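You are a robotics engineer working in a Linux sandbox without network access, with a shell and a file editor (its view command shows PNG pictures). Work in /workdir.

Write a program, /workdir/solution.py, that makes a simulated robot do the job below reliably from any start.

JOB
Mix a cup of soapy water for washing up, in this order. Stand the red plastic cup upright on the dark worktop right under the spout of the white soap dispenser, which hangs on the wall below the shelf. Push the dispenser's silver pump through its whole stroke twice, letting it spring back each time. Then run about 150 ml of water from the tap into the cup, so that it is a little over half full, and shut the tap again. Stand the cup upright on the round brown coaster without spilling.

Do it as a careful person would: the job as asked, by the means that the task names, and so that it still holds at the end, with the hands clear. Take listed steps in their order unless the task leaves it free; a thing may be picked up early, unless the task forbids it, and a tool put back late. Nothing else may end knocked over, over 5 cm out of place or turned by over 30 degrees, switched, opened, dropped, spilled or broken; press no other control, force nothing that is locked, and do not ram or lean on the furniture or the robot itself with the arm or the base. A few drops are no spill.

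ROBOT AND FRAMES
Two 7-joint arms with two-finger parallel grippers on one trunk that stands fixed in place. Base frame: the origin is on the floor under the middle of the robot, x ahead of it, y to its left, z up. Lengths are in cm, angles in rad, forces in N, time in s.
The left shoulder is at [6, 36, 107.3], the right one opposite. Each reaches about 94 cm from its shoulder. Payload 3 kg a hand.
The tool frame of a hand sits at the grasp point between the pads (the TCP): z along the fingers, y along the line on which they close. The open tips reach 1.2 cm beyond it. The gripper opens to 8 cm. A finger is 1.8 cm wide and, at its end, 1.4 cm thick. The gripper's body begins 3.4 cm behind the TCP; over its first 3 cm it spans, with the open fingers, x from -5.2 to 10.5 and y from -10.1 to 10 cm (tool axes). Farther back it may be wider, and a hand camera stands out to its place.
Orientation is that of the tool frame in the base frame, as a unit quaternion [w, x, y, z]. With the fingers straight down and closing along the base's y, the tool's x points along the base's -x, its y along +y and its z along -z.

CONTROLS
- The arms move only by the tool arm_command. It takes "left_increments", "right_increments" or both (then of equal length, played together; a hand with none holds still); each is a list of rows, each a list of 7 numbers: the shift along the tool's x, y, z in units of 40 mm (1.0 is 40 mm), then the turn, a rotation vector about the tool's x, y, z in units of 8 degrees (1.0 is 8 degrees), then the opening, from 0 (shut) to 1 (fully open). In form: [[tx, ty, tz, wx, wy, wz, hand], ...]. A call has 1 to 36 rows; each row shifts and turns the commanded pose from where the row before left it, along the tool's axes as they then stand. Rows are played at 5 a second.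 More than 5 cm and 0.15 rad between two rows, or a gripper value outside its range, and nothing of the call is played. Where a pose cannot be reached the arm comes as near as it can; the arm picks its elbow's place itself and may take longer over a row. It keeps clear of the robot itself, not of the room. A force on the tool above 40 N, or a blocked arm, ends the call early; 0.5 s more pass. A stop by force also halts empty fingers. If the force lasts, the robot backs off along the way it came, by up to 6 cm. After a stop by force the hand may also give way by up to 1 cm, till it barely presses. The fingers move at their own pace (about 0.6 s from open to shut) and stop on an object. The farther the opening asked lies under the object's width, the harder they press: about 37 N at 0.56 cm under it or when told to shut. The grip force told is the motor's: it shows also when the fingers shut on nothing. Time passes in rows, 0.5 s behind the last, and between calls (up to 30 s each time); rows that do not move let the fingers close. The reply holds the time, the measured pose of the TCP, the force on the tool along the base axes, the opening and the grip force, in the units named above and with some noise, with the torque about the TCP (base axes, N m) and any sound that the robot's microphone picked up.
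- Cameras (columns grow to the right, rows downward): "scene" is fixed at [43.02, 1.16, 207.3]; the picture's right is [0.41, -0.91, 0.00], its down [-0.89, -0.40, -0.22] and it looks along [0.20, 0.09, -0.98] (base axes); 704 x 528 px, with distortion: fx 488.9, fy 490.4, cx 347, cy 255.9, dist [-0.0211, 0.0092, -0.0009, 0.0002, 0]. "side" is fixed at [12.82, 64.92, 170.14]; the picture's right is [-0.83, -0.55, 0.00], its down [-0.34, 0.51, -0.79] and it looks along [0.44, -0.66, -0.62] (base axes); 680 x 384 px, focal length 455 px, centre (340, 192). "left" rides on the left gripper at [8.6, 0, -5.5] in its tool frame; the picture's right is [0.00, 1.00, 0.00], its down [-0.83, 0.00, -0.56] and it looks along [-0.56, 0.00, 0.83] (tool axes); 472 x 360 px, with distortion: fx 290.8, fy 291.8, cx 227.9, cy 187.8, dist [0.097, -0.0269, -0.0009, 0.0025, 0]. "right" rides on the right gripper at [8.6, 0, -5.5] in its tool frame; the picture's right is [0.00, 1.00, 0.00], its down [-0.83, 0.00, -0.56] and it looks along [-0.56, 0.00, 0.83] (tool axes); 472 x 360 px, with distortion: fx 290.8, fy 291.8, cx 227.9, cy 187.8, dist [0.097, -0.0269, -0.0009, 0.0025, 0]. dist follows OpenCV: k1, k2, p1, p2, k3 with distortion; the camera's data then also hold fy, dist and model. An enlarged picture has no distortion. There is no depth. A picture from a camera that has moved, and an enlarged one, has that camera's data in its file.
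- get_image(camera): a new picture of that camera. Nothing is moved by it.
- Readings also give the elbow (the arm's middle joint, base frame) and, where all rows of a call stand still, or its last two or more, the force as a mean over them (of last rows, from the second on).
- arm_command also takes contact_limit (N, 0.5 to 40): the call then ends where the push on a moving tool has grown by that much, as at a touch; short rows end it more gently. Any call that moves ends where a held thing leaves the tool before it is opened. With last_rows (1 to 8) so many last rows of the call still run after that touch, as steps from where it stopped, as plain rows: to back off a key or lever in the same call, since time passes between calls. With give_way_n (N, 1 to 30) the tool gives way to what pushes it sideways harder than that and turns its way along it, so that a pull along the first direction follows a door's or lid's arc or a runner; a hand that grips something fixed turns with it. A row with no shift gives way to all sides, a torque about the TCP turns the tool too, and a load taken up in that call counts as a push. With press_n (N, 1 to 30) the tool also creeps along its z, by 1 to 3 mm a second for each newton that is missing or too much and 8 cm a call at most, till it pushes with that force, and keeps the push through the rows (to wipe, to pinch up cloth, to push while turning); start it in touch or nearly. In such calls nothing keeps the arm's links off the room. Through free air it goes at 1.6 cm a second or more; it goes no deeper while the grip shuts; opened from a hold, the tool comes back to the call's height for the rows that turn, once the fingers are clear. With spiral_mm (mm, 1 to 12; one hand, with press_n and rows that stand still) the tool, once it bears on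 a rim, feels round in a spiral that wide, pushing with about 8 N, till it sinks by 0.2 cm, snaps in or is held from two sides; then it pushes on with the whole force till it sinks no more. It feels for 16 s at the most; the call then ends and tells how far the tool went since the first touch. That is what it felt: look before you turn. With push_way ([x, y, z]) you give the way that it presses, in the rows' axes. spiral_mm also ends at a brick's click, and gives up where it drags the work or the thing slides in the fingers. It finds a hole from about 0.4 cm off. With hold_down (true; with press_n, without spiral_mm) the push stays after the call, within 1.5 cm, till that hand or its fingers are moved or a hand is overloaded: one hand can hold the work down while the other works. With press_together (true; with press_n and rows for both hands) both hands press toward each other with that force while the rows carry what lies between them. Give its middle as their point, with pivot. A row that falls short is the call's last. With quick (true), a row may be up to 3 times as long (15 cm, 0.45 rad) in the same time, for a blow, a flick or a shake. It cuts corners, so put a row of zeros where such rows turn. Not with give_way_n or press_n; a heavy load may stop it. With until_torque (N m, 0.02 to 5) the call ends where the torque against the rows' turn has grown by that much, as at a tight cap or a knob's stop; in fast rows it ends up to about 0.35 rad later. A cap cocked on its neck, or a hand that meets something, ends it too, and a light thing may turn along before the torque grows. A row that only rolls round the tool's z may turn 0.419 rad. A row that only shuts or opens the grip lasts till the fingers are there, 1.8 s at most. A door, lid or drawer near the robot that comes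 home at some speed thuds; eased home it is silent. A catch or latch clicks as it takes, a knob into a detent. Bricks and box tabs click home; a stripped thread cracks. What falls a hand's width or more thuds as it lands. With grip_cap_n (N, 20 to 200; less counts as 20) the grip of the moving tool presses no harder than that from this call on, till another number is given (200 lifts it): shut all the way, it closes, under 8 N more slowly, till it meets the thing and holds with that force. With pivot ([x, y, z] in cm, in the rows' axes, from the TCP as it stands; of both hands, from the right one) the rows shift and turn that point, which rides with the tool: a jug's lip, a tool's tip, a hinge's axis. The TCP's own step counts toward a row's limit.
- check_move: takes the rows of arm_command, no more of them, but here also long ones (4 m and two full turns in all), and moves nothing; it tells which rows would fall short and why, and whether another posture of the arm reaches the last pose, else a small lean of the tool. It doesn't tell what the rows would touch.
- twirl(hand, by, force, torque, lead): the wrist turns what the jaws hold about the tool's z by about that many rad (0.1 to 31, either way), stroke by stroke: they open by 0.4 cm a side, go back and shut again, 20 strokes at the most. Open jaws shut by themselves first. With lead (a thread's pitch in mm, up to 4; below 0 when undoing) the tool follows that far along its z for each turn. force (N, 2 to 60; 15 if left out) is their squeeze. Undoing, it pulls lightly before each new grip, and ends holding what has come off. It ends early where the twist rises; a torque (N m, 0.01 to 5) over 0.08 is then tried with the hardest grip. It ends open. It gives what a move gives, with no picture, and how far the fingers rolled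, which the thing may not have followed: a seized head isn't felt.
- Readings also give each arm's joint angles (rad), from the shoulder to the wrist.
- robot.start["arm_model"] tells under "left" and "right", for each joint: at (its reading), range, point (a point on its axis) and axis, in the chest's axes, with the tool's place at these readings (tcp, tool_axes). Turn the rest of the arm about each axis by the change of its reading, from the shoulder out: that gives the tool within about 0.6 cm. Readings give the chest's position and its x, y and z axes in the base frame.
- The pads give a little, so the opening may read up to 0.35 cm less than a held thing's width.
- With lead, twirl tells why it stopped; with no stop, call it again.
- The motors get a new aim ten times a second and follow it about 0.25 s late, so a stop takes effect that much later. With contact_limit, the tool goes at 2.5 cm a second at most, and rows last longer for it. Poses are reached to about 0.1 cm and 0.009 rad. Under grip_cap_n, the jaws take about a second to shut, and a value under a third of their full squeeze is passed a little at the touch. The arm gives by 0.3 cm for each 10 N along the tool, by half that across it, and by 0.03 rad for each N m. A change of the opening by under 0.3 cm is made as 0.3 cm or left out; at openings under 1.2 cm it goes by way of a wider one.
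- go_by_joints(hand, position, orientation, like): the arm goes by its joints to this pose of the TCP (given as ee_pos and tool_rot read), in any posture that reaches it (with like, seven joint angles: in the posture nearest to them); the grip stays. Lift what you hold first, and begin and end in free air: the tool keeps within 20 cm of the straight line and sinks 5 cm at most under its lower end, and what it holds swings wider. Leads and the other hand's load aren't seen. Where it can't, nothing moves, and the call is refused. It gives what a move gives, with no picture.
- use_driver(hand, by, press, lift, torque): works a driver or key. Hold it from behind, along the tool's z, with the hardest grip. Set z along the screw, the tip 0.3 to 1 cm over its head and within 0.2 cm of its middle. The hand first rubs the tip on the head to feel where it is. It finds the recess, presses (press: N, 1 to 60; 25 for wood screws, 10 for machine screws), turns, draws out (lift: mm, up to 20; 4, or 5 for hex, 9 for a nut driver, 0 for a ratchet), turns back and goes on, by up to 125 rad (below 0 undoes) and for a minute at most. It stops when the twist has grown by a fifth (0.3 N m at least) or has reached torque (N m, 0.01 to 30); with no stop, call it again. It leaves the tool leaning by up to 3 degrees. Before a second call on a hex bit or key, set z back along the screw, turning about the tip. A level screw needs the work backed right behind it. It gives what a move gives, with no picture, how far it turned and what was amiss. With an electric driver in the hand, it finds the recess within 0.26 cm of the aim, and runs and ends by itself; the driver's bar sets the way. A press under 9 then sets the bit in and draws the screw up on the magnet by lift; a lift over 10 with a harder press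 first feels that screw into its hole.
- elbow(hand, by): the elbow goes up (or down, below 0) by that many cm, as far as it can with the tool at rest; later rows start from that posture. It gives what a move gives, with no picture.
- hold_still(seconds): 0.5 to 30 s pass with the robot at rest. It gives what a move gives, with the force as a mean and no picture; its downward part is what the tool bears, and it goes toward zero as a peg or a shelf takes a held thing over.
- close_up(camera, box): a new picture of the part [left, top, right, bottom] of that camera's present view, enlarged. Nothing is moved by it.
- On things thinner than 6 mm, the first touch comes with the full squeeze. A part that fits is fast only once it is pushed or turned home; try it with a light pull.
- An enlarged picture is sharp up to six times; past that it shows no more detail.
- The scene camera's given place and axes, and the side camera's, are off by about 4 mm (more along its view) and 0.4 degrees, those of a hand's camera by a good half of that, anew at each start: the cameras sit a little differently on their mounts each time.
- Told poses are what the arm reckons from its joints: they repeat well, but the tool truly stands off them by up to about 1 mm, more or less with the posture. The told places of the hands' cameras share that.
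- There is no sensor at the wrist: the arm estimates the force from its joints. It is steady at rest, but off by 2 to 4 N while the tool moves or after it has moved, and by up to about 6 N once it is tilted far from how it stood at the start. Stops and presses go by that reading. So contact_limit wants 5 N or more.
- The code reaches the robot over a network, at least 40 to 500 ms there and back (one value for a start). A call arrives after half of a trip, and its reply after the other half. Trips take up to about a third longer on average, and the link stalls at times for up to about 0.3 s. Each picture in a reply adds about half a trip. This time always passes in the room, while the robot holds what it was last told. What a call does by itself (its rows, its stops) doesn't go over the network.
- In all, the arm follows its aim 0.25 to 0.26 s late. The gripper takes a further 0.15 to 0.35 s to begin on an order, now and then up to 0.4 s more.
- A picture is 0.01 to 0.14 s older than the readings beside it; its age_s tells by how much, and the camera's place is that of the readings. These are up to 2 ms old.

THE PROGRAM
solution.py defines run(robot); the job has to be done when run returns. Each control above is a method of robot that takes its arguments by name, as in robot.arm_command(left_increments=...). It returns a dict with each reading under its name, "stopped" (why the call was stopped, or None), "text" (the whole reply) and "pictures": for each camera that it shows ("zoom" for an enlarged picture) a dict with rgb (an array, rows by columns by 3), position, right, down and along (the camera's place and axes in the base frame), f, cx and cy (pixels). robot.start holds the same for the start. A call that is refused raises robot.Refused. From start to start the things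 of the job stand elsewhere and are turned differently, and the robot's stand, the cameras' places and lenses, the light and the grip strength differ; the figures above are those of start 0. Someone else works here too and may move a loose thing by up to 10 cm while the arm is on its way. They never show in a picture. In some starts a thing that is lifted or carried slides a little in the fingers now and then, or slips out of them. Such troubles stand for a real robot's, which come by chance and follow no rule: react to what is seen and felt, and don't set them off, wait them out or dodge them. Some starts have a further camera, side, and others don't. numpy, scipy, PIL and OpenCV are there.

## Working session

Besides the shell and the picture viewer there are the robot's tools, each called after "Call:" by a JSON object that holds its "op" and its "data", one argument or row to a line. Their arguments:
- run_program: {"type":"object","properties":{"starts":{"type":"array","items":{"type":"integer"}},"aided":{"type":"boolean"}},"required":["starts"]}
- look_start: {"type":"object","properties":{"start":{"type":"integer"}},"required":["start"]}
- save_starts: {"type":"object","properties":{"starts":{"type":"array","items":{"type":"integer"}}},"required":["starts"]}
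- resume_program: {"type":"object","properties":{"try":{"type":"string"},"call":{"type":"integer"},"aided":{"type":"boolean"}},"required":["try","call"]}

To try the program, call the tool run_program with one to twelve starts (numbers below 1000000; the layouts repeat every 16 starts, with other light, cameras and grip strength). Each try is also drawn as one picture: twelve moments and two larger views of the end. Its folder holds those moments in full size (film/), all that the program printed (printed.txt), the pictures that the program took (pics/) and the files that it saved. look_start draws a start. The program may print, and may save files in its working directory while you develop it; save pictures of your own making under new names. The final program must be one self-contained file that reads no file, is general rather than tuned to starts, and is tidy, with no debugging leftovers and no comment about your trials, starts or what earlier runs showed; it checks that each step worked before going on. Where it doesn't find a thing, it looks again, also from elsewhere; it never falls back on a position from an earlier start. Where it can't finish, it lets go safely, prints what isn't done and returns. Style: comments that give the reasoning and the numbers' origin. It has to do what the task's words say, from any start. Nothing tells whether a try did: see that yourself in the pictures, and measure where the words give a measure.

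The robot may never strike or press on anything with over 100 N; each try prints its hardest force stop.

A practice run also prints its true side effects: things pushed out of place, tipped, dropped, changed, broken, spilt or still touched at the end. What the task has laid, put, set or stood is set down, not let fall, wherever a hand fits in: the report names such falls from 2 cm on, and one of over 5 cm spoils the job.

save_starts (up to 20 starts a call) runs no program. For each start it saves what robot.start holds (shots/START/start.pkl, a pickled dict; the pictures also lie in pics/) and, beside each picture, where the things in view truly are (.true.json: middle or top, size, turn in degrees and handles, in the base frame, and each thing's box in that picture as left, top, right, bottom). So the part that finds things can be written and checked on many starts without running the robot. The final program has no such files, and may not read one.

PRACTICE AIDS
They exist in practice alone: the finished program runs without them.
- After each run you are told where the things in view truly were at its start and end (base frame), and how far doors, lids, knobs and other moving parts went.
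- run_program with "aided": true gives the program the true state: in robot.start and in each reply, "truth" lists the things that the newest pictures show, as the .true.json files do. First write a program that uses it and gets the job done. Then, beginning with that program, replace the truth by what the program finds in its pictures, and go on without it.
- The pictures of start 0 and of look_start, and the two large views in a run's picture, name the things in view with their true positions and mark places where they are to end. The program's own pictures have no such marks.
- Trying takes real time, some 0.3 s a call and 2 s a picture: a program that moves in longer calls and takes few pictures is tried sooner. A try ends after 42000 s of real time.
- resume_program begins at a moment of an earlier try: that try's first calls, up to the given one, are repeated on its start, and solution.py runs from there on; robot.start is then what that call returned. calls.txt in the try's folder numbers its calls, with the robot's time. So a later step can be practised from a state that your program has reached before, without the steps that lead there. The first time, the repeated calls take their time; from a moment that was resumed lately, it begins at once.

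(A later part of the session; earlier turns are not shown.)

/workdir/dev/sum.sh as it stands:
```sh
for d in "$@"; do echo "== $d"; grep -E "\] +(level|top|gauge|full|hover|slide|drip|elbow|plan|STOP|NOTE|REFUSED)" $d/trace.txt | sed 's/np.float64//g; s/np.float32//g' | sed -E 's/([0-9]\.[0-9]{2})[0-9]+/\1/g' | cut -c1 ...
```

Call:
{"op": "run_program", "data": {
  "starts": [62,63,64,65,66,67,68,69,70,71,72,73]
}}

```text
start 62: the program ran to its end; ended at 459 s after 251 calls; force stops 0; side effects: none; picture: runs/022_start62/film.png
truly, at the start (base frame, cm): plastic cup middle [36.7, 17.8, 96.0], turned -34.0 degrees; spot under the soap dispenser top [73.0, 21.0, 91.0], turned -90.0 degrees; dish soap pump middle [74.4, 21.0, 121.9], slid to -0.0 (shut 0.0, open 1.1); coaster middle [53.5, 17.1, 91.3], turned -68.0 degrees; kitchen timer middle [70.6, 38.0, 158.7], turned -90.0 degrees; tumbler middle [72.6, 28.0, 161.6], turned -90.0 degrees; spice jar middle [72.6, 49.0, 162.0], turned -90.0 degrees; tumbler middle [72.6, 19.0, 161.6], turned -90.0 degrees; salt shaker middle [70.6, 57.0, 161.4], turned -90.0 degrees; tap spout middle [70.0, -17.0, 118.2], turned to 0.0 degrees (shut 0.0, open 60.0); tumbler middle [72.6, 10.0, 161.6], turned -90.0 degrees
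truly, at the end (base frame, cm): plastic cup middle [53.4, 16.9, 96.6], turned -43.0 degrees; spot under the soap dispenser top [73.0, 21.0, 91.0], turned -90.0 degrees; dish soap pump middle [74.4, 21.0, 121.9], slid to -0.0 (shut 0.0, open 1.1); coaster middle [53.5, 17.1, 91.3], turned -68.0 degrees; tap spout middle [70.0, -17.0, 118.2], turned to 0.0 degrees (shut 0.0, open 60.0); tumbler middle [72.6, 19.0, 161.6], turned -90.0 degrees; tumbler middle [72.6, 28.0, 161.6], turned -90.0 degrees; tumbler middle [72.6, 10.0, 161.6], turned -90.0 degrees; tap lever middle [77.8, -23.0, 98.2], turned to -0.0 degrees (shut 0.0, open 40.0); kitchen timer middle [70.6, 38.0, 158.7], turned -90.0 degrees; sponge middle [35.6, 33.0, 92.6]
truly, parts that move: dish soap pump slides from 0 (shut) to 11 (open) mm: -0 at the start, -0 to 11 on the way, -0 at the end; tap spout turns from 0 (shut) to 60 (open) degrees: 0 at the start, 0 to 0 on the way, 0 at the end; tap lever turns from 0 (shut) to 40 (open) degrees: 0 at the start, 0 to 4.2 on the way, -0 at the end; top sink unit drawer slides from 0 (shut) to 475 (open) mm: 0 at the start, 0 to 0 on the way, 0 at the end
The cup of soapy water stands on the coaster.

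start 63: the program ran to its end; ended at 404 s after 258 calls; force stops 0; side effects: none; picture: runs/022_start63/film.png
truly, at the start (base frame, cm): plastic cup middle [34.4, 20.5, 96.0], turned 4.0 degrees; spot under the soap dispenser top [73.0, 21.0, 91.0], turned -90.0 degrees; dish soap pump middle [74.4, 21.0, 121.9], slid to -0.0 (shut 0.0, open 1.1); coaster middle [48.5, 26.3, 91.3], turned -106.0 degrees; tumbler middle [72.6, 10.0, 161.6], turned -90.0 degrees
truly, at the end (base frame, cm): plastic cup middle [47.0, 25.7, 96.6], turned 6.0 degrees; spot under the soap dispenser top [73.0, 21.0, 91.0], turned -90.0 degrees; dish soap pump middle [74.4, 21.0, 121.9], slid to -0.0 (shut 0.0, open 1.1); coaster middle [48.5, 26.3, 91.3], turned -106.0 degrees; sponge middle [36.9, 33.0, 92.6]; tap spout middle [70.0, -17.0, 118.2], turned to -0.0 degrees (shut 0.0, open 60.0); dish rack middle [57.9, 55.0, 97.3], turned -90.0 degrees; tap lever middle [77.8, -23.0, 98.2], turned to 0.0 degrees (shut 0.0, open 40.0); plug middle [77.2, 2.0, 92.6], turned -90.0 degrees; bottle brush middle [28.9, 59.0, 94.2], turned -90.0 degrees
truly, parts that move: dish soap pump slides from 0 (shut) to 11 (open) mm: -0 at the start, -0 to 11 on the way, -0 at the end; tap spout turns from 0 (shut) to 60 (open) degrees: 0 at the start, 0 to 0 on the way, -0 at the end; tap lever turns from 0 (shut) to 40 (open) degrees: 0 at the start, 0 to 4.3 on the way, 0 at the end
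Stopped: the left arm does not reach [ 42.  22. 103.]. Not done: the cup onto the coaster.

start 64: the program ran to its end; ended at 434 s after 253 calls; force stops 1, the hardest at 40 N; side effects: none; picture: runs/022_start64/film.png
truly, at the start (base frame, cm): plastic cup middle [44.4, 17.7, 96.0], turned 91.0 degrees; spot under the soap dispenser top [78.0, 21.0, 91.0], turned -90.0 degrees; dish soap pump middle [79.4, 21.0, 121.9], slid to -0.0 (shut 0.0, open 1.1); coaster middle [62.9, 25.2, 91.3], turned 157.0 degrees; kitchen timer middle [75.6, 38.0, 158.7], turned -90.0 degrees; dial middle [75.6, 38.0, 161.8], turned to 0.0 degrees (shut 0.0, open 355.0); tumbler middle [77.6, 28.0, 161.6], turned -90.0 degrees; tap spout middle [75.0, -17.0, 118.2], turned to 0.0 degrees (shut 0.0, open 60.0)
truly, at the end (base frame, cm): plastic cup middle [63.0, 25.5, 96.6], turned 121.0 degrees; spot under the soap dispenser top [78.0, 21.0, 91.0], turned -90.0 degrees; dish soap pump middle [79.4, 21.0, 121.9], slid to -0.0 (shut 0.0, open 1.1); coaster middle [62.9, 25.2, 91.3], turned 157.0 degrees; tap spout middle [75.0, -17.0, 118.2], turned to -0.0 degrees (shut 0.0, open 60.0); tumbler middle [77.6, 28.0, 161.6], turned -90.0 degrees; tumbler middle [77.6, 10.0, 161.6], turned -90.0 degrees; tap lever middle [82.8, -23.0, 98.2], turned to 0.0 degrees (shut 0.0, open 40.0); kitchen timer middle [75.6, 38.0, 158.7], turned -90.0 degrees; sponge middle [51.6, 33.0, 92.6]; dial middle [75.6, 38.0, 161.8], turned to 0.0 degrees (shut 0.0, open 355.0); ice tub lid middle [57.0, -75.0, 94.3], turned -90.0 degrees
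truly, parts that move: dish soap pump slides from 0 (shut) to 11 (open) mm: -0 at the start, -0 to 11 on the way, -0 at the end; dial turns from 0 (shut) to 355 (open) degrees: 0 at the start, 0 to 0 on the way, 0 at the end; tap spout turns from 0 (shut) to 60 (open) degrees: 0 at the start, 0 to 0 on the way, -0 at the end; tap lever turns from 0 (shut) to 40 (open) degrees: 0 at the start, 0 to 4.1 on the way, 0 at the end
The cup of soapy water stands on the coaster.

start 65: the program ran to its end; ended at 391 s after 289 calls; force stops 0; side effects: none; picture: runs/022_start65/film.png
truly, at the start (base frame, cm): plastic cup middle [54.9, 15.2, 96.0], turned 77.0 degrees; spot under the soap dispenser top [78.0, 16.0, 91.0], turned -90.0 degrees; dish soap pump middle [79.4, 16.0, 121.9], slid to -0.0 (shut 0.0, open 1.1); coaster middle [69.9, 12.1, 91.3], turned -110.0 degrees; tap spout middle [75.0, -22.0, 118.2], turned to 0.0 degrees (shut 0.0, open 60.0); kitchen timer middle [75.6, 33.0, 158.7], turned -90.0 degrees; tumbler middle [77.6, 23.0, 161.6], turned -90.0 degrees; tumbler middle [77.6, 14.0, 161.6], turned -90.0 degrees; dial middle [75.6, 33.0, 161.8], turned to 0.0 degrees (shut 0.0, open 355.0); sponge middle [39.8, 28.0, 92.6]
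truly, at the end (base frame, cm): plastic cup middle [69.4, 12.3, 96.6], turned 85.0 degrees; spot under the soap dispenser top [78.0, 16.0, 91.0], turned -90.0 degrees; dish soap pump middle [79.4, 16.0, 121.9], slid to -0.0 (shut 0.0, open 1.1); coaster middle [69.9, 12.1, 91.3], turned -110.0 degrees; tap spout middle [75.0, -22.0, 118.2], turned to 0.0 degrees (shut 0.0, open 60.0); tumbler middle [77.6, 14.0, 161.6], turned -90.0 degrees; tumbler middle [77.6, 23.0, 161.6], turned -90.0 degrees; tap lever middle [82.8, -28.0, 98.2], turned to 0.0 degrees (shut 0.0, open 40.0); kitchen timer middle [75.6, 33.0, 158.7], turned -90.0 degrees; dial middle [75.6, 33.0, 161.8], turned to 0.0 degrees (shut 0.0, open 355.0); sponge middle [39.8, 28.0, 92.6]; ice tub lid middle [57.0, -80.0, 94.3], turned -90.0 degrees
truly, parts that move: dish soap pump slides from 0 (shut) to 11 (open) mm: -0 at the start, -0 to 11 on the way, -0 at the end; tap spout turns from 0 (shut) to 60 (open) degrees: 0 at the start, 0 to 0 on the way, 0 at the end; dial turns from 0 (shut) to 355 (open) degrees: 0 at the start, 0 to 0 on the way, 0 at the end; tap lever turns from 0 (shut) to 40 (open) degrees: 0 at the start, 0 to 4.7 on the way, 0 at the end
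The cup of soapy water stands on the coaster.

start 66: the program ran to its end; ended at 407 s after 272 calls; force stops 0; side effects: none; picture: runs/022_start66/film.png
truly, at the start (base frame, cm): plastic cup middle [46.4, 14.6, 96.0], turned 42.0 degrees; spot under the soap dispenser top [73.0, 21.0, 91.0], turned -90.0 degrees; dish soap pump middle [74.4, 21.0, 121.9], slid to -0.0 (shut 0.0, open 1.1); coaster middle [66.3, 17.3, 91.3], turned -59.0 degrees; tumbler middle [72.6, 19.0, 161.6], turned -90.0 degrees; tumbler middle [72.6, 28.0, 161.6], turned -90.0 degrees; tumbler middle [72.6, 10.0, 161.6], turned -90.0 degrees
truly, at the end (base frame, cm): plastic cup middle [65.9, 16.9, 96.6], turned 33.0 degrees; spot under the soap dispenser top [73.0, 21.0, 91.0], turned -90.0 degrees; dish soap pump middle [74.4, 21.0, 121.9], slid to -0.0 (shut 0.0, open 1.1); coaster middle [65.9, 17.1, 91.3], turned -58.0 degrees; tap spout middle [70.0, -17.0, 118.2], turned to -0.0 degrees (shut 0.0, open 60.0); tumbler middle [72.6, 19.0, 161.6], turned -90.0 degrees; tumbler middle [72.6, 28.0, 161.6], turned -90.0 degrees; tumbler middle [72.6, 10.0, 161.6], turned -90.0 degrees; tap lever middle [77.8, -23.0, 98.2], turned to 0.0 degrees (shut 0.0, open 40.0); sponge middle [45.1, 33.0, 92.6]
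truly, parts that move: dish soap pump slides from 0 (shut) to 11 (open) mm: -0 at the start, -0 to 11 on the way, -0 at the end; tap spout turns from 0 (shut) to 60 (open) degrees: 0 at the start, 0 to 0 on the way, -0 at the end; tap lever turns from 0 (shut) to 40 (open) degrees: 0 at the start, 0 to 4.4 on the way, 0 at the end
The cup of soapy water stands on the coaster.

start 67: the program ran to its end; ended at 426 s after 264 calls; force stops 0; side effects: none; picture: runs/022_start67/film.png
truly, at the start (base frame, cm): plastic cup middle [46.1, 10.5, 96.0], turned 65.0 degrees; spot under the soap dispenser top [73.0, 16.0, 91.0], turned -90.0 degrees; dish soap pump middle [74.4, 16.0, 121.9], slid to -0.0 (shut 0.0, open 1.1); coaster middle [72.8, 11.0, 91.3], turned -133.0 degrees; tap spout middle [70.0, -22.0, 118.2], turned to 0.0 degrees (shut 0.0, open 60.0); tumbler middle [72.6, 23.0, 161.6], turned -90.0 degrees; kitchen timer middle [70.6, 33.0, 158.7], turned -90.0 degrees; tumbler middle [72.6, 14.0, 161.6], turned -90.0 degrees; tumbler middle [72.6, 5.0, 161.6], turned -90.0 degrees
truly, at the end (base frame, cm): plastic cup middle [76.3, 10.1, 96.6], turned 65.0 degrees; spot under the soap dispenser top [73.0, 16.0, 91.0], turned -90.0 degrees; dish soap pump middle [74.4, 16.0, 121.9], slid to -0.0 (shut 0.0, open 1.1); coaster middle [76.4, 10.0, 91.3], turned -133.0 degrees; tap spout middle [70.0, -22.0, 118.2], turned to 0.0 degrees (shut 0.0, open 60.0); tumbler middle [72.6, 14.0, 161.6], turned -90.0 degrees; tumbler middle [72.6, 23.0, 161.6], turned -90.0 degrees; tumbler middle [72.6, 5.0, 161.6], turned -90.0 degrees; tap lever middle [77.8, -28.0, 98.2], turned to 0.0 degrees (shut 0.0, open 40.0); kitchen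 timer middle [70.6, 33.0, 158.7], turned -90.0 degrees; sponge middle [40.0, 31.2, 92.6]
truly, parts that move: dish soap pump slides from 0 (shut) to 11 (open) mm: -0 at the start, -0 to 11 on the way, -0 at the end; tap spout turns from 0 (shut) to 60 (open) degrees: 0 at the start, 0 to 0 on the way, 0 at the end; tap lever turns from 0 (shut) to 40 (open) degrees: 0 at the start, 0 to 3.6 on the way, 0 at the end
The cup of soapy water stands on the coaster.

start 68: the program ran to its end; ended at 369 s after 277 calls; force stops 0; side effects: none; picture: runs/022_start68/film.png
truly, at the start (base frame, cm): plastic cup middle [40.7, 27.6, 96.0], turned 3.0 degrees; spot under the soap dispenser top [73.0, 26.0, 91.0], turned -90.0 degrees; dish soap pump middle [74.4, 26.0, 121.9], slid to -0.0 (shut 0.0, open 1.1); coaster middle [52.6, 19.0, 91.5], turned -5.0 degrees; tap spout middle [70.0, -12.0, 118.2], turned to 0.0 degrees (shut 0.0, open 60.0); tumbler middle [72.6, 33.0, 161.6], turned -90.0 degrees; tumbler middle [72.6, 24.0, 161.6], turned -90.0 degrees; sponge middle [44.0, 38.0, 92.6]; tumbler middle [72.6, 15.0, 161.6], turned -90.0 degrees
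truly, at the end (base frame, cm): plastic cup middle [52.5, 19.3, 96.8], turned -12.0 degrees; spot under the soap dispenser top [73.0, 26.0, 91.0], turned -90.0 degrees; dish soap pump middle [74.4, 26.0, 121.9], slid to -0.0 (shut 0.0, open 1.1); coaster middle [52.6, 19.0, 91.5], turned -5.0 degrees; tap spout middle [70.0, -12.0, 118.2], turned to -0.0 degrees (shut 0.0, open 60.0); tumbler middle [72.6, 24.0, 161.6], turned -90.0 degrees; tumbler middle [72.6, 33.0, 161.6], turned -90.0 degrees; tumbler middle [72.6, 15.0, 161.6], turned -90.0 degrees; tap lever middle [77.8, -18.0, 98.2], turned to 0.0 degrees (shut 0.0, open 40.0); sponge middle [44.0, 38.0, 92.6]
truly, parts that move: dish soap pump slides from 0 (shut) to 11 (open) mm: -0 at the start, -0 to 11 on the way, -0 at the end; tap spout turns from 0 (shut) to 60 (open) degrees: 0 at the start, 0 to 0 on the way, -0 at the end; tap lever turns from 0 (shut) to 40 (open) degrees: 0 at the start, 0 to 3.9 on the way, 0 at the end
Taking a fresh grip: the cup slid in the fingers.
The cup of soapy water stands on the coaster.

start 69: the program ran to its end; ended at 416 s after 260 calls; force stops 1, the hardest at 40 N; side effects: none; picture: runs/022_start69/film.png
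truly, at the start (base frame, cm): plastic cup middle [31.8, 29.2, 96.0], turned -141.0 degrees; spot under the soap dispenser top [73.0, 21.0, 91.0], turned -90.0 degrees; dish soap pump middle [74.4, 21.0, 121.9], slid to -0.0 (shut 0.0, open 1.1); coaster middle [37.0, 16.8, 91.3], turned -172.0 degrees; tumbler middle [72.6, 19.0, 161.6], turned -90.0 degrees; tumbler middle [72.6, 10.0, 161.6], turned -90.0 degrees; tap spout middle [70.0, -17.0, 118.2], turned to 0.0 degrees (shut 0.0, open 60.0)
truly, at the end (base frame, cm): plastic cup middle [37.5, 16.7, 96.6], turned 176.0 degrees; spot under the soap dispenser top [73.0, 21.0, 91.0], turned -90.0 degrees; dish soap pump middle [74.4, 21.0, 121.9], slid to -0.0 (shut 0.0, open 1.1); coaster middle [37.0, 16.8, 91.3], turned -172.0 degrees; sponge middle [43.0, 33.0, 92.6]; tap spout middle [70.0, -17.0, 118.2], turned to -0.0 degrees (shut 0.0, open 60.0); tap lever middle [77.8, -23.0, 98.2], turned to 0.0 degrees (shut 0.0, open 40.0)
truly, parts that move: dish soap pump slides from 0 (shut) to 11 (open) mm: -0 at the start, -0 to 11 on the way, -0 at the end; tap spout turns from 0 (shut) to 60 (open) degrees: 0 at the start, 0 to 0 on the way, -0 at the end; tap lever turns from 0 (shut) to 40 (open) degrees: 0 at the start, 0 to 4.6 on the way, 0 at the end; top sink unit drawer slides from 0 (shut) to 475 (open) mm: 0 at the start, 0 to 0 on the way, 0 at the end
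Stopped: the left arm does not reach [ 30.  14. 103.]. Not done: the cup onto the coaster.

start 70: the program ran to its end; ended at 402 s after 280 calls; force stops 1, the hardest at 40 N; side effects: none; picture: runs/022_start70/film.png
truly, at the start (base frame, cm): plastic cup middle [36.6, 18.9, 96.0], turned -73.0 degrees; spot under the soap dispenser top [83.0, 11.0, 91.0], turned -90.0 degrees; dish soap pump middle [84.4, 11.0, 121.9], slid to -0.0 (shut 0.0, open 1.1); coaster middle [77.2, 9.0, 91.3], turned -3.0 degrees; sponge middle [47.3, 23.0, 92.6]
truly, at the end (base frame, cm): plastic cup middle [75.2, 8.2, 96.6], turned -119.0 degrees; spot under the soap dispenser top [83.0, 11.0, 91.0], turned -90.0 degrees; dish soap pump middle [84.4, 11.0, 121.9], slid to -0.0 (shut 0.0, open 1.1); coaster middle [75.7, 8.3, 91.3], turned -3.0 degrees; tap spout middle [80.0, -27.0, 118.2], turned to -0.0 degrees (shut 0.0, open 60.0); tumbler middle [82.6, 9.0, 161.6], turned -90.0 degrees; tumbler middle [82.6, 18.0, 161.6], turned -90.0 degrees; tap lever middle [87.8, -33.0, 98.2], turned to 0.0 degrees (shut 0.0, open 40.0); sponge middle [47.3, 23.0, 92.6]; ice tub lid middle [62.0, -85.0, 94.3], turned -90.0 degrees
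truly, parts that move: dish soap pump slides from 0 (shut) to 11 (open) mm: -0 at the start, -0 to 11 on the way, -0 at the end; tap spout turns from 0 (shut) to 60 (open) degrees: 0 at the start, 0 to 0 on the way, -0 at the end; tap lever turns from 0 (shut) to 40 (open) degrees: 0 at the start, 0 to 4 on the way, 0 at the end; top sink unit drawer slides from 0 (shut) to 475 (open) mm: 0 at the start, 0 to 0 on the way, 0 at the end
The cup of soapy water stands on the coaster.

start 71: the program ran to its end; ended at 424 s after 277 calls; force stops 0; side effects: none; picture: runs/022_start71/film.png
truly, at the start (base frame, cm): plastic cup middle [33.7, 18.2, 96.0], turned -110.0 degrees; spot under the soap dispenser top [78.0, 21.0, 91.0], turned -90.0 degrees; dish soap pump middle [79.4, 21.0, 121.9], slid to -0.0 (shut 0.0, open 1.1); coaster middle [51.2, 22.6, 91.3], turned -109.0 degrees; tap spout middle [75.0, -17.0, 118.2], turned to 0.0 degrees (shut 0.0, open 60.0); tumbler middle [77.6, 19.0, 161.6], turned -90.0 degrees; tumbler middle [77.6, 10.0, 161.6], turned -90.0 degrees
truly, at the end (base frame, cm): plastic cup middle [50.8, 22.4, 96.6], turned -120.0 degrees; spot under the soap dispenser top [78.0, 21.0, 91.0], turned -90.0 degrees; dish soap pump middle [79.4, 21.0, 121.9], slid to -0.0 (shut 0.0, open 1.1); coaster middle [51.2, 22.6, 91.3], turned -109.0 degrees; tap spout middle [75.0, -17.0, 118.2], turned to 0.0 degrees (shut 0.0, open 60.0); tumbler middle [77.6, 19.0, 161.6], turned -90.0 degrees; tumbler middle [77.6, 10.0, 161.6], turned -90.0 degrees; tap lever middle [82.8, -23.0, 98.2], turned to 0.0 degrees (shut 0.0, open 40.0); sponge middle [39.1, 33.0, 92.6]
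truly, parts that move: dish soap pump slides from 0 (shut) to 11 (open) mm: -0 at the start, -0 to 11 on the way, -0 at the end; tap spout turns from 0 (shut) to 60 (open) degrees: 0 at the start, 0 to 0 on the way, 0 at the end; tap lever turns from 0 (shut) to 40 (open) degrees: 0 at the start, 0 to 4 on the way, 0 at the end; top sink unit drawer slides from 0 (shut) to 475 (open) mm: 0 at the start, 0 to 0 on the way, 0 at the end
The cup of soapy water stands on the coaster.

start 72: the program ran to its end; ended at 435 s after 309 calls; force stops 0; side effects: none; picture: runs/022_start72/film.png
truly, at the start (base frame, cm): plastic cup middle [35.1, 11.3, 96.0], turned -23.0 degrees; spot under the soap dispenser top [73.0, 16.0, 91.0], turned -90.0 degrees; dish soap pump middle [74.4, 16.0, 121.9], slid to -0.0 (shut 0.0, open 1.1); coaster middle [78.1, 17.3, 91.3], turned 13.0 degrees; tap spout middle [70.0, -22.0, 118.2], turned to 0.0 degrees (shut 0.0, open 60.0); tumbler middle [72.6, 14.0, 161.6], turned -90.0 degrees; tumbler middle [72.6, 23.0, 161.6], turned -90.0 degrees; tumbler middle [72.6, 5.0, 161.6], turned -90.0 degrees
truly, at the end (base frame, cm): plastic cup middle [79.3, 20.4, 96.6], turned 3.0 degrees; spot under the soap dispenser top [73.0, 16.0, 91.0], turned -90.0 degrees; dish soap pump middle [74.4, 16.0, 121.9], slid to -0.0 (shut 0.0, open 1.1); coaster middle [79.3, 20.7, 91.3], turned 13.0 degrees; tap spout middle [70.0, -22.0, 118.2], turned to -0.0 degrees (shut 0.0, open 60.0); tumbler middle [72.6, 14.0, 161.6], turned -90.0 degrees; tumbler middle [72.6, 23.0, 161.6], turned -90.0 degrees; tumbler middle [72.6, 5.0, 161.6], turned -90.0 degrees; tap lever middle [77.8, -28.0, 98.2], turned to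 0.0 degrees (shut 0.0, open 40.0); sponge middle [46.3, 28.0, 92.6]
truly, parts that move: dish soap pump slides from 0 (shut) to 11 (open) mm: -0 at the start, -0 to 11 on the way, -0 at the end; tap spout turns from 0 (shut) to 60 (open) degrees: 0 at the start, 0 to 0 on the way, -0 at the end; tap lever turns from 0 (shut) to 40 (open) degrees: 0 at the start, 0 to 4.3 on the way, 0 at the end
The cup of soapy water stands on the coaster.

start 73: the program ran to its end; ended at 375 s after 279 calls; force stops 0; side effects: none; picture: runs/022_start73/film.png
truly, at the start (base frame, cm): plastic cup middle [44.2, 16.5, 96.0], turned -90.0 degrees; spot under the soap dispenser top [83.0, 21.0, 91.0], turned -90.0 degrees; dish soap pump middle [84.4, 21.0, 121.9], slid to -0.0 (shut 0.0, open 1.1); coaster middle [59.4, 24.9, 91.3], turned 124.0 degrees; tap spout middle [80.0, -17.0, 118.2], turned to 0.0 degrees (shut 0.0, open 60.0)
truly, at the end (base frame, cm): plastic cup middle [59.3, 24.8, 96.6], turned -71.0 degrees; spot under the soap dispenser top [83.0, 21.0, 91.0], turned -90.0 degrees; dish soap pump middle [84.4, 21.0, 121.9], slid to -0.0 (shut 0.0, open 1.1); coaster middle [59.4, 24.9, 91.3], turned 124.0 degrees; tap spout middle [80.0, -17.0, 118.2], turned to -0.0 degrees (shut 0.0, open 60.0); tumbler middle [82.6, 19.0, 161.6], turned -90.0 degrees; tumbler middle [82.6, 10.0, 161.6], turned -90.0 degrees; tap lever middle [87.8, -23.0, 98.2], turned to 0.0 degrees (shut 0.0, open 40.0); sponge middle [45.3, 33.0, 92.6]
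truly, parts that move: dish soap pump slides from 0 (shut) to 11 (open) mm: -0 at the start, -0 to 11 on the way, -0 at the end; tap spout turns from 0 (shut) to 60 (open) degrees: 0 at the start, 0 to 0 on the way, -0 at the end; tap lever turns from 0 (shut) to 40 (open) degrees: 0 at the start, 0 to 4.7 on the way, 0 at the end
Taking a fresh grip: the cup slid in the fingers.
The cup of soapy water stands on the coaster.
```

```bash
cd /workdir; ls; ls runs | tail -30; wc -l src/*; cat dev/build.sh dev/brief.sh
```

```text
__pycache__
dev
pics
runs
shots
solution.py
src
src_v011
start0
018_start48
018_start49
018_start50
018_start51
018_start52
018_start53
019_start53
020_start44
021_start48
021_start53
021_start54
021_start55
021_start56
021_start57
021_start58
021_start59
021_start60
021_start61
022_start62
022_start63
022_start64
022_start65
022_start66
022_start67
022_start68
022_start69
022_start70
022_start71
022_start72
022_start73
   56 src/10_head.py
  354 src/20_vision.py
  130 src/30_arm.py
  631 src/40_job.py
 1171 total
cd /workdir
if [ "$1" = final ]; then cat src/[1-9]*.py | grep -v '#DEV' > solution.py; else cat src/[1-9]*.py dev/log.py > solution.py; fi
python3 -m py_compile solution.py && python3 -m pyflakes solution.py 2>/dev/null; wc -l solution.py
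sh dev/sum.sh "$@" | grep -E "==|full|gauge|level|slide|SPONGE|STOP" | sed -E 's/\(\(.*//; s/^\[[^]]*\]//; s/STOP stopped in row [0-9]+ \((left|right) hand\): (.{22}).*/STOP \1 \2/' | tr '\n' ' ' | sed 's/== runs\//\n/g'; echo
```

```bash
cd /workdir; cat src/10_head.py src/30_arm.py
```

```text
"""Mix a cup of soapy water: two strokes of soap, 150 ml from the tap, then onto the coaster.

The left hand carries the cup and works the pump; the right hand keeps watch and works the tap.
Everything is placed from the pictures. Lengths are in cm, forces in N, named angles in degrees.
"""
import time

import cv2
import numpy as np
from scipy.ndimage import gaussian_filter1d
from scipy.optimize import least_squares
from scipy.spatial.transform import Rotation

UP = np.array([0.0, 0.0, 1.0])

# Sizes of the things, measured in the cameras' pictures. Round things are (height, radius) rings.
WORKTOP = 91.0
CUP = ((0.0, 2.83), (10.0, 3.6))
CUP_WALL = 0.25
COASTER = ((0.0, 5.0), (0.6, 5.0))
TOUCHING = COASTER[0][1] + CUP[0][1]        # between their middles, side by side
SINK_DEPTH, SINK_WIDTH, SPONGE_HEIGHT = 50.8, 54.0, 3.2

# The kitchen frame has its origin under the tap, x toward the wall and y to the left. The fittings'
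# places in it tell where to look for them; the hands go by what the cameras then find there.
SINK_BACK = 4.7                             # the tap stands on the sink's middle line, this far from its back
WALL_X, RACK_Y, LABEL_X = 6.4, 51.5, -2.0
LANE_Y = 37.0                               # middle of the strip of worktop between the sink and the rack
NOZZLE = ((-19.0, 0.0, 112.0), (-19.0, 0.0, 116.0), 1.2)       # chrome tubes: lower end, upper end, radius
LEVER = ((0.0, -6.25, 99.5), (0.0, -6.55, 106.0), 0.55)
HANDLE, LEVER_ARM = (0.0, -6.5, 104.8), 8.6                    # where the lever is held, and how far over its pivot
BUTTON_FROM_LABEL, BUTTON_RADIUS, STROKE = (-2.0, 0.0, -6.7), 1.3, 1.1
SOAP_AHEAD = 0.8                            # the dispenser's spout ends this far before the pump's face

# The cup is held from the side near its rim, so that it hangs upright and its mouth stays open to
# the tap. At this pitch the hand's camera clears the worktop and the wrist clears both spouts.
PITCH, GRIP_HEIGHT, GRIP_AHEAD = 42.0, 7.9, 0.8
HOVER = 1.5                                 # the carried cup's foot over the worktop: clear of coaster and sink rim
SNUG = 6.6                                  # 0.5 cm under the cup's width: shut further, the jaws could flick it away
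CARRY = 3.5                                 # cm/s; at this pace a cup that slips lands upright, between the fingers
ALOFT = 113.0                               # from this height of the TCP on, the hand passes over cup and rack
TAP_HEADING = -40.0                         # the left hand at the tap: in line with its arm, to spare the wrist

# Poses of the right hand (x, y, z, heading, pitch): in sight of tap and dispenser, and on its way to the lever.
WATCH, BESIDE_TAP = (-30, -22, 118, 44, 48), (-13, -20.5, 111, 40, 35)
OVER_CUP = ((-22, -12, 125, 78, 86), (-26, -15, 125, 68, 80))          # and looking into the cup under the tap
LEVER_GAP = 3.2                             # opened wider, a finger would meet the tap's riser

WATER, ML_PER_NEWTON = 150.0, 1000 / 9.81
SHUTTING = 1.3                              # what runs while the lever is being moved, in seconds of full flow


class NotDone(Exception):
    """A step could not be carried out."""


# ---------------------------------------------------------------- moving

class Stopped(NotDone):
    """A move ended early or short of its goal."""


def hand_axes(heading, pitch):
    """Tool axes with the fingers along heading, pitch under the level, and the camera below them."""
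    return turn(UP, heading) @ turn([0, 1, 0], 90 + pitch)


def angle_between(a, b):
    return np.degrees(Rotation.from_matrix(a.T @ b).magnitude())


class Arm:
    """One arm. Rows count from the commanded pose, so that is kept in place and axes."""

    def __init__(self, robot, side, readings):
        self.robot, self.side, self.readings = robot, side, readings
        self.opening, self.shift = 1.0, np.zeros(3)
        self.place, self.axes = self.pose()

    def read(self, name):
        return np.array(self.readings[f"{self.side}_{name}"], float)

    def pose(self):
        return self.read("ee_pos"), Rotation.from_quat(np.roll(self.read("tool_rot"), -1)).as_matrix()

    def look(self):
        return View(self.robot.get_image(camera=self.side)["pictures"][self.side], self.shift)

    def rows(self, poses, speed, spin):
        """Rows through the poses at speed (cm/s) and spin (degrees/s), five to the second."""
        place, axes, rows = self.place, self.axes, []
        for goal, goal_axes in poses:
            twist = np.degrees(Rotation.from_matrix(axes.T @ goal_axes).as_rotvec())
            count = max(1, int(np.ceil(5 * max(np.linalg.norm(goal - place) / speed, np.linalg.norm(twist) / spin))))
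            for _ in range(count):
                row = np.concatenate([(goal - place) @ axes / 4, twist / 8]) / count
                rows.append(row.tolist() + [self.opening])
                axes = axes @ turn(twist / count, 1)
            place = goal
        return rows

    def play(self, poses, speed=14.0, spin=35.0, **options):
        """Go through the poses; returns why the robot stopped on the way, or None."""
        rows = self.rows(poses, speed, spin)
        for first in range(0, len(rows), 36):
            options[f"{self.side}_increments"] = rows[first:first + 36]
            self.readings.update(self.robot.arm_command(**options))
            if self.readings["stopped"]:
                self.place, self.axes = self.pose()
                return self.readings["stopped"]
        self.place, self.axes = poses[-1]
        return None

    def move(self, *poses, **options):
        """Go through free air and check the arrival.

        After a touch the robot resets its commanded pose, which shows as a small miss at the end
        of the next free move. The measured pose is then taken over and the miss made good.
        """
        goal, goal_axes = poses[-1]
        for _ in range(2):
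            stop = self.play(poses, **options)
            if stop:
                raise Stopped(f"the {self.side} arm was {stop}")
            place, axes = self.pose()
            if np.linalg.norm(place - goal) < 0.22 and angle_between(axes, goal_axes) < 1:
                return
            self.place, self.axes, poses = place, axes, poses[-1:]
        if np.linalg.norm(place - goal) > 0.5 or angle_between(axes, goal_axes) > 3:
            raise Stopped(f"the {self.side} arm does not reach {goal.round()}")

    def reaches(self, *poses):
        rows = self.rows(poses, speed=60, spin=120)
        return "fall short" not in self.robot.check_move(**{f"{self.side}_increments": rows})["text"]

    def swing(self, place, axes, like):
        """Go by the joints into the posture nearest to like; only for use high in free air."""
        try:
            self.readings.update(self.robot.go_by_joints(
                hand=self.side, position=place.tolist(), like=list(like),
                orientation=np.roll(Rotation.from_matrix(axes).as_quat(), 1).tolist()))
            self.place, self.axes = self.pose()
        except self.robot.Refused:
            pass
        self.move((place, axes))

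    def keep_elbow_up(self):
        """Rows let the elbow sink, and nothing keeps it off the dish rack. Its highest is 140 cm."""
        if self.read("elbow")[2] < 126:
            try:
                before = self.read("elbow")  #DEV
                self.readings.update(self.robot.elbow(hand=self.side, by=float(134 - self.read("elbow")[2])))
                trace('elbow', before, self.read("elbow"), self.pose()[0] - self.place)  #DEV
            except self.robot.Refused:
                pass

    def jaws(self, width, **options):
        """Open or shut the fingers to a width; returns the width that they come to."""
        self.opening = width / 8
        self.play([(self.place, self.axes)], **options)
        return float(self.read("finger_gap"))

    def force(self):
        return self.read("ft_force")

    def press_home(self, stop, way, axes, doubt):
        """Push a moving part along way against its end stop, which the TCP meets within doubt of stop.

        A rigid stop met at over 0.1 cm/s trips the force guard, so the last bit is crept. Up to
        there each step is the way that is left, which also makes up for the arm's give under load.
        Returns whether the hand came to a stand at the stop, with the push rising.
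        """
        lefts = [(stop - self.pose()[0]) @ way]
        for _ in range(30):
            step = max(lefts[-1] - doubt, 0.1)
            tripped = self.play([(self.place + step * way, axes)], speed=1.2 if step > 0.1 else 0.065, spin=10)
            lefts.append((stop - self.pose()[0]) @ way)
            trace('   home', round(step, 2), round(lefts[-1], 2), self.force(), tripped)  #DEV
            stands = len(lefts) > 3 and lefts[-4] - lefts[-1] < 0.07       # three steps of 0.1 cm add about 9 N
            if tripped or np.linalg.norm(self.force()) > 33 or (stands and lefts[-1] < doubt):
                return abs(min(lefts)) < doubt + 0.1
            if lefts[-1] < -doubt - 0.1:        # past the stop: the fingers are sliding off
                break
        return False
```

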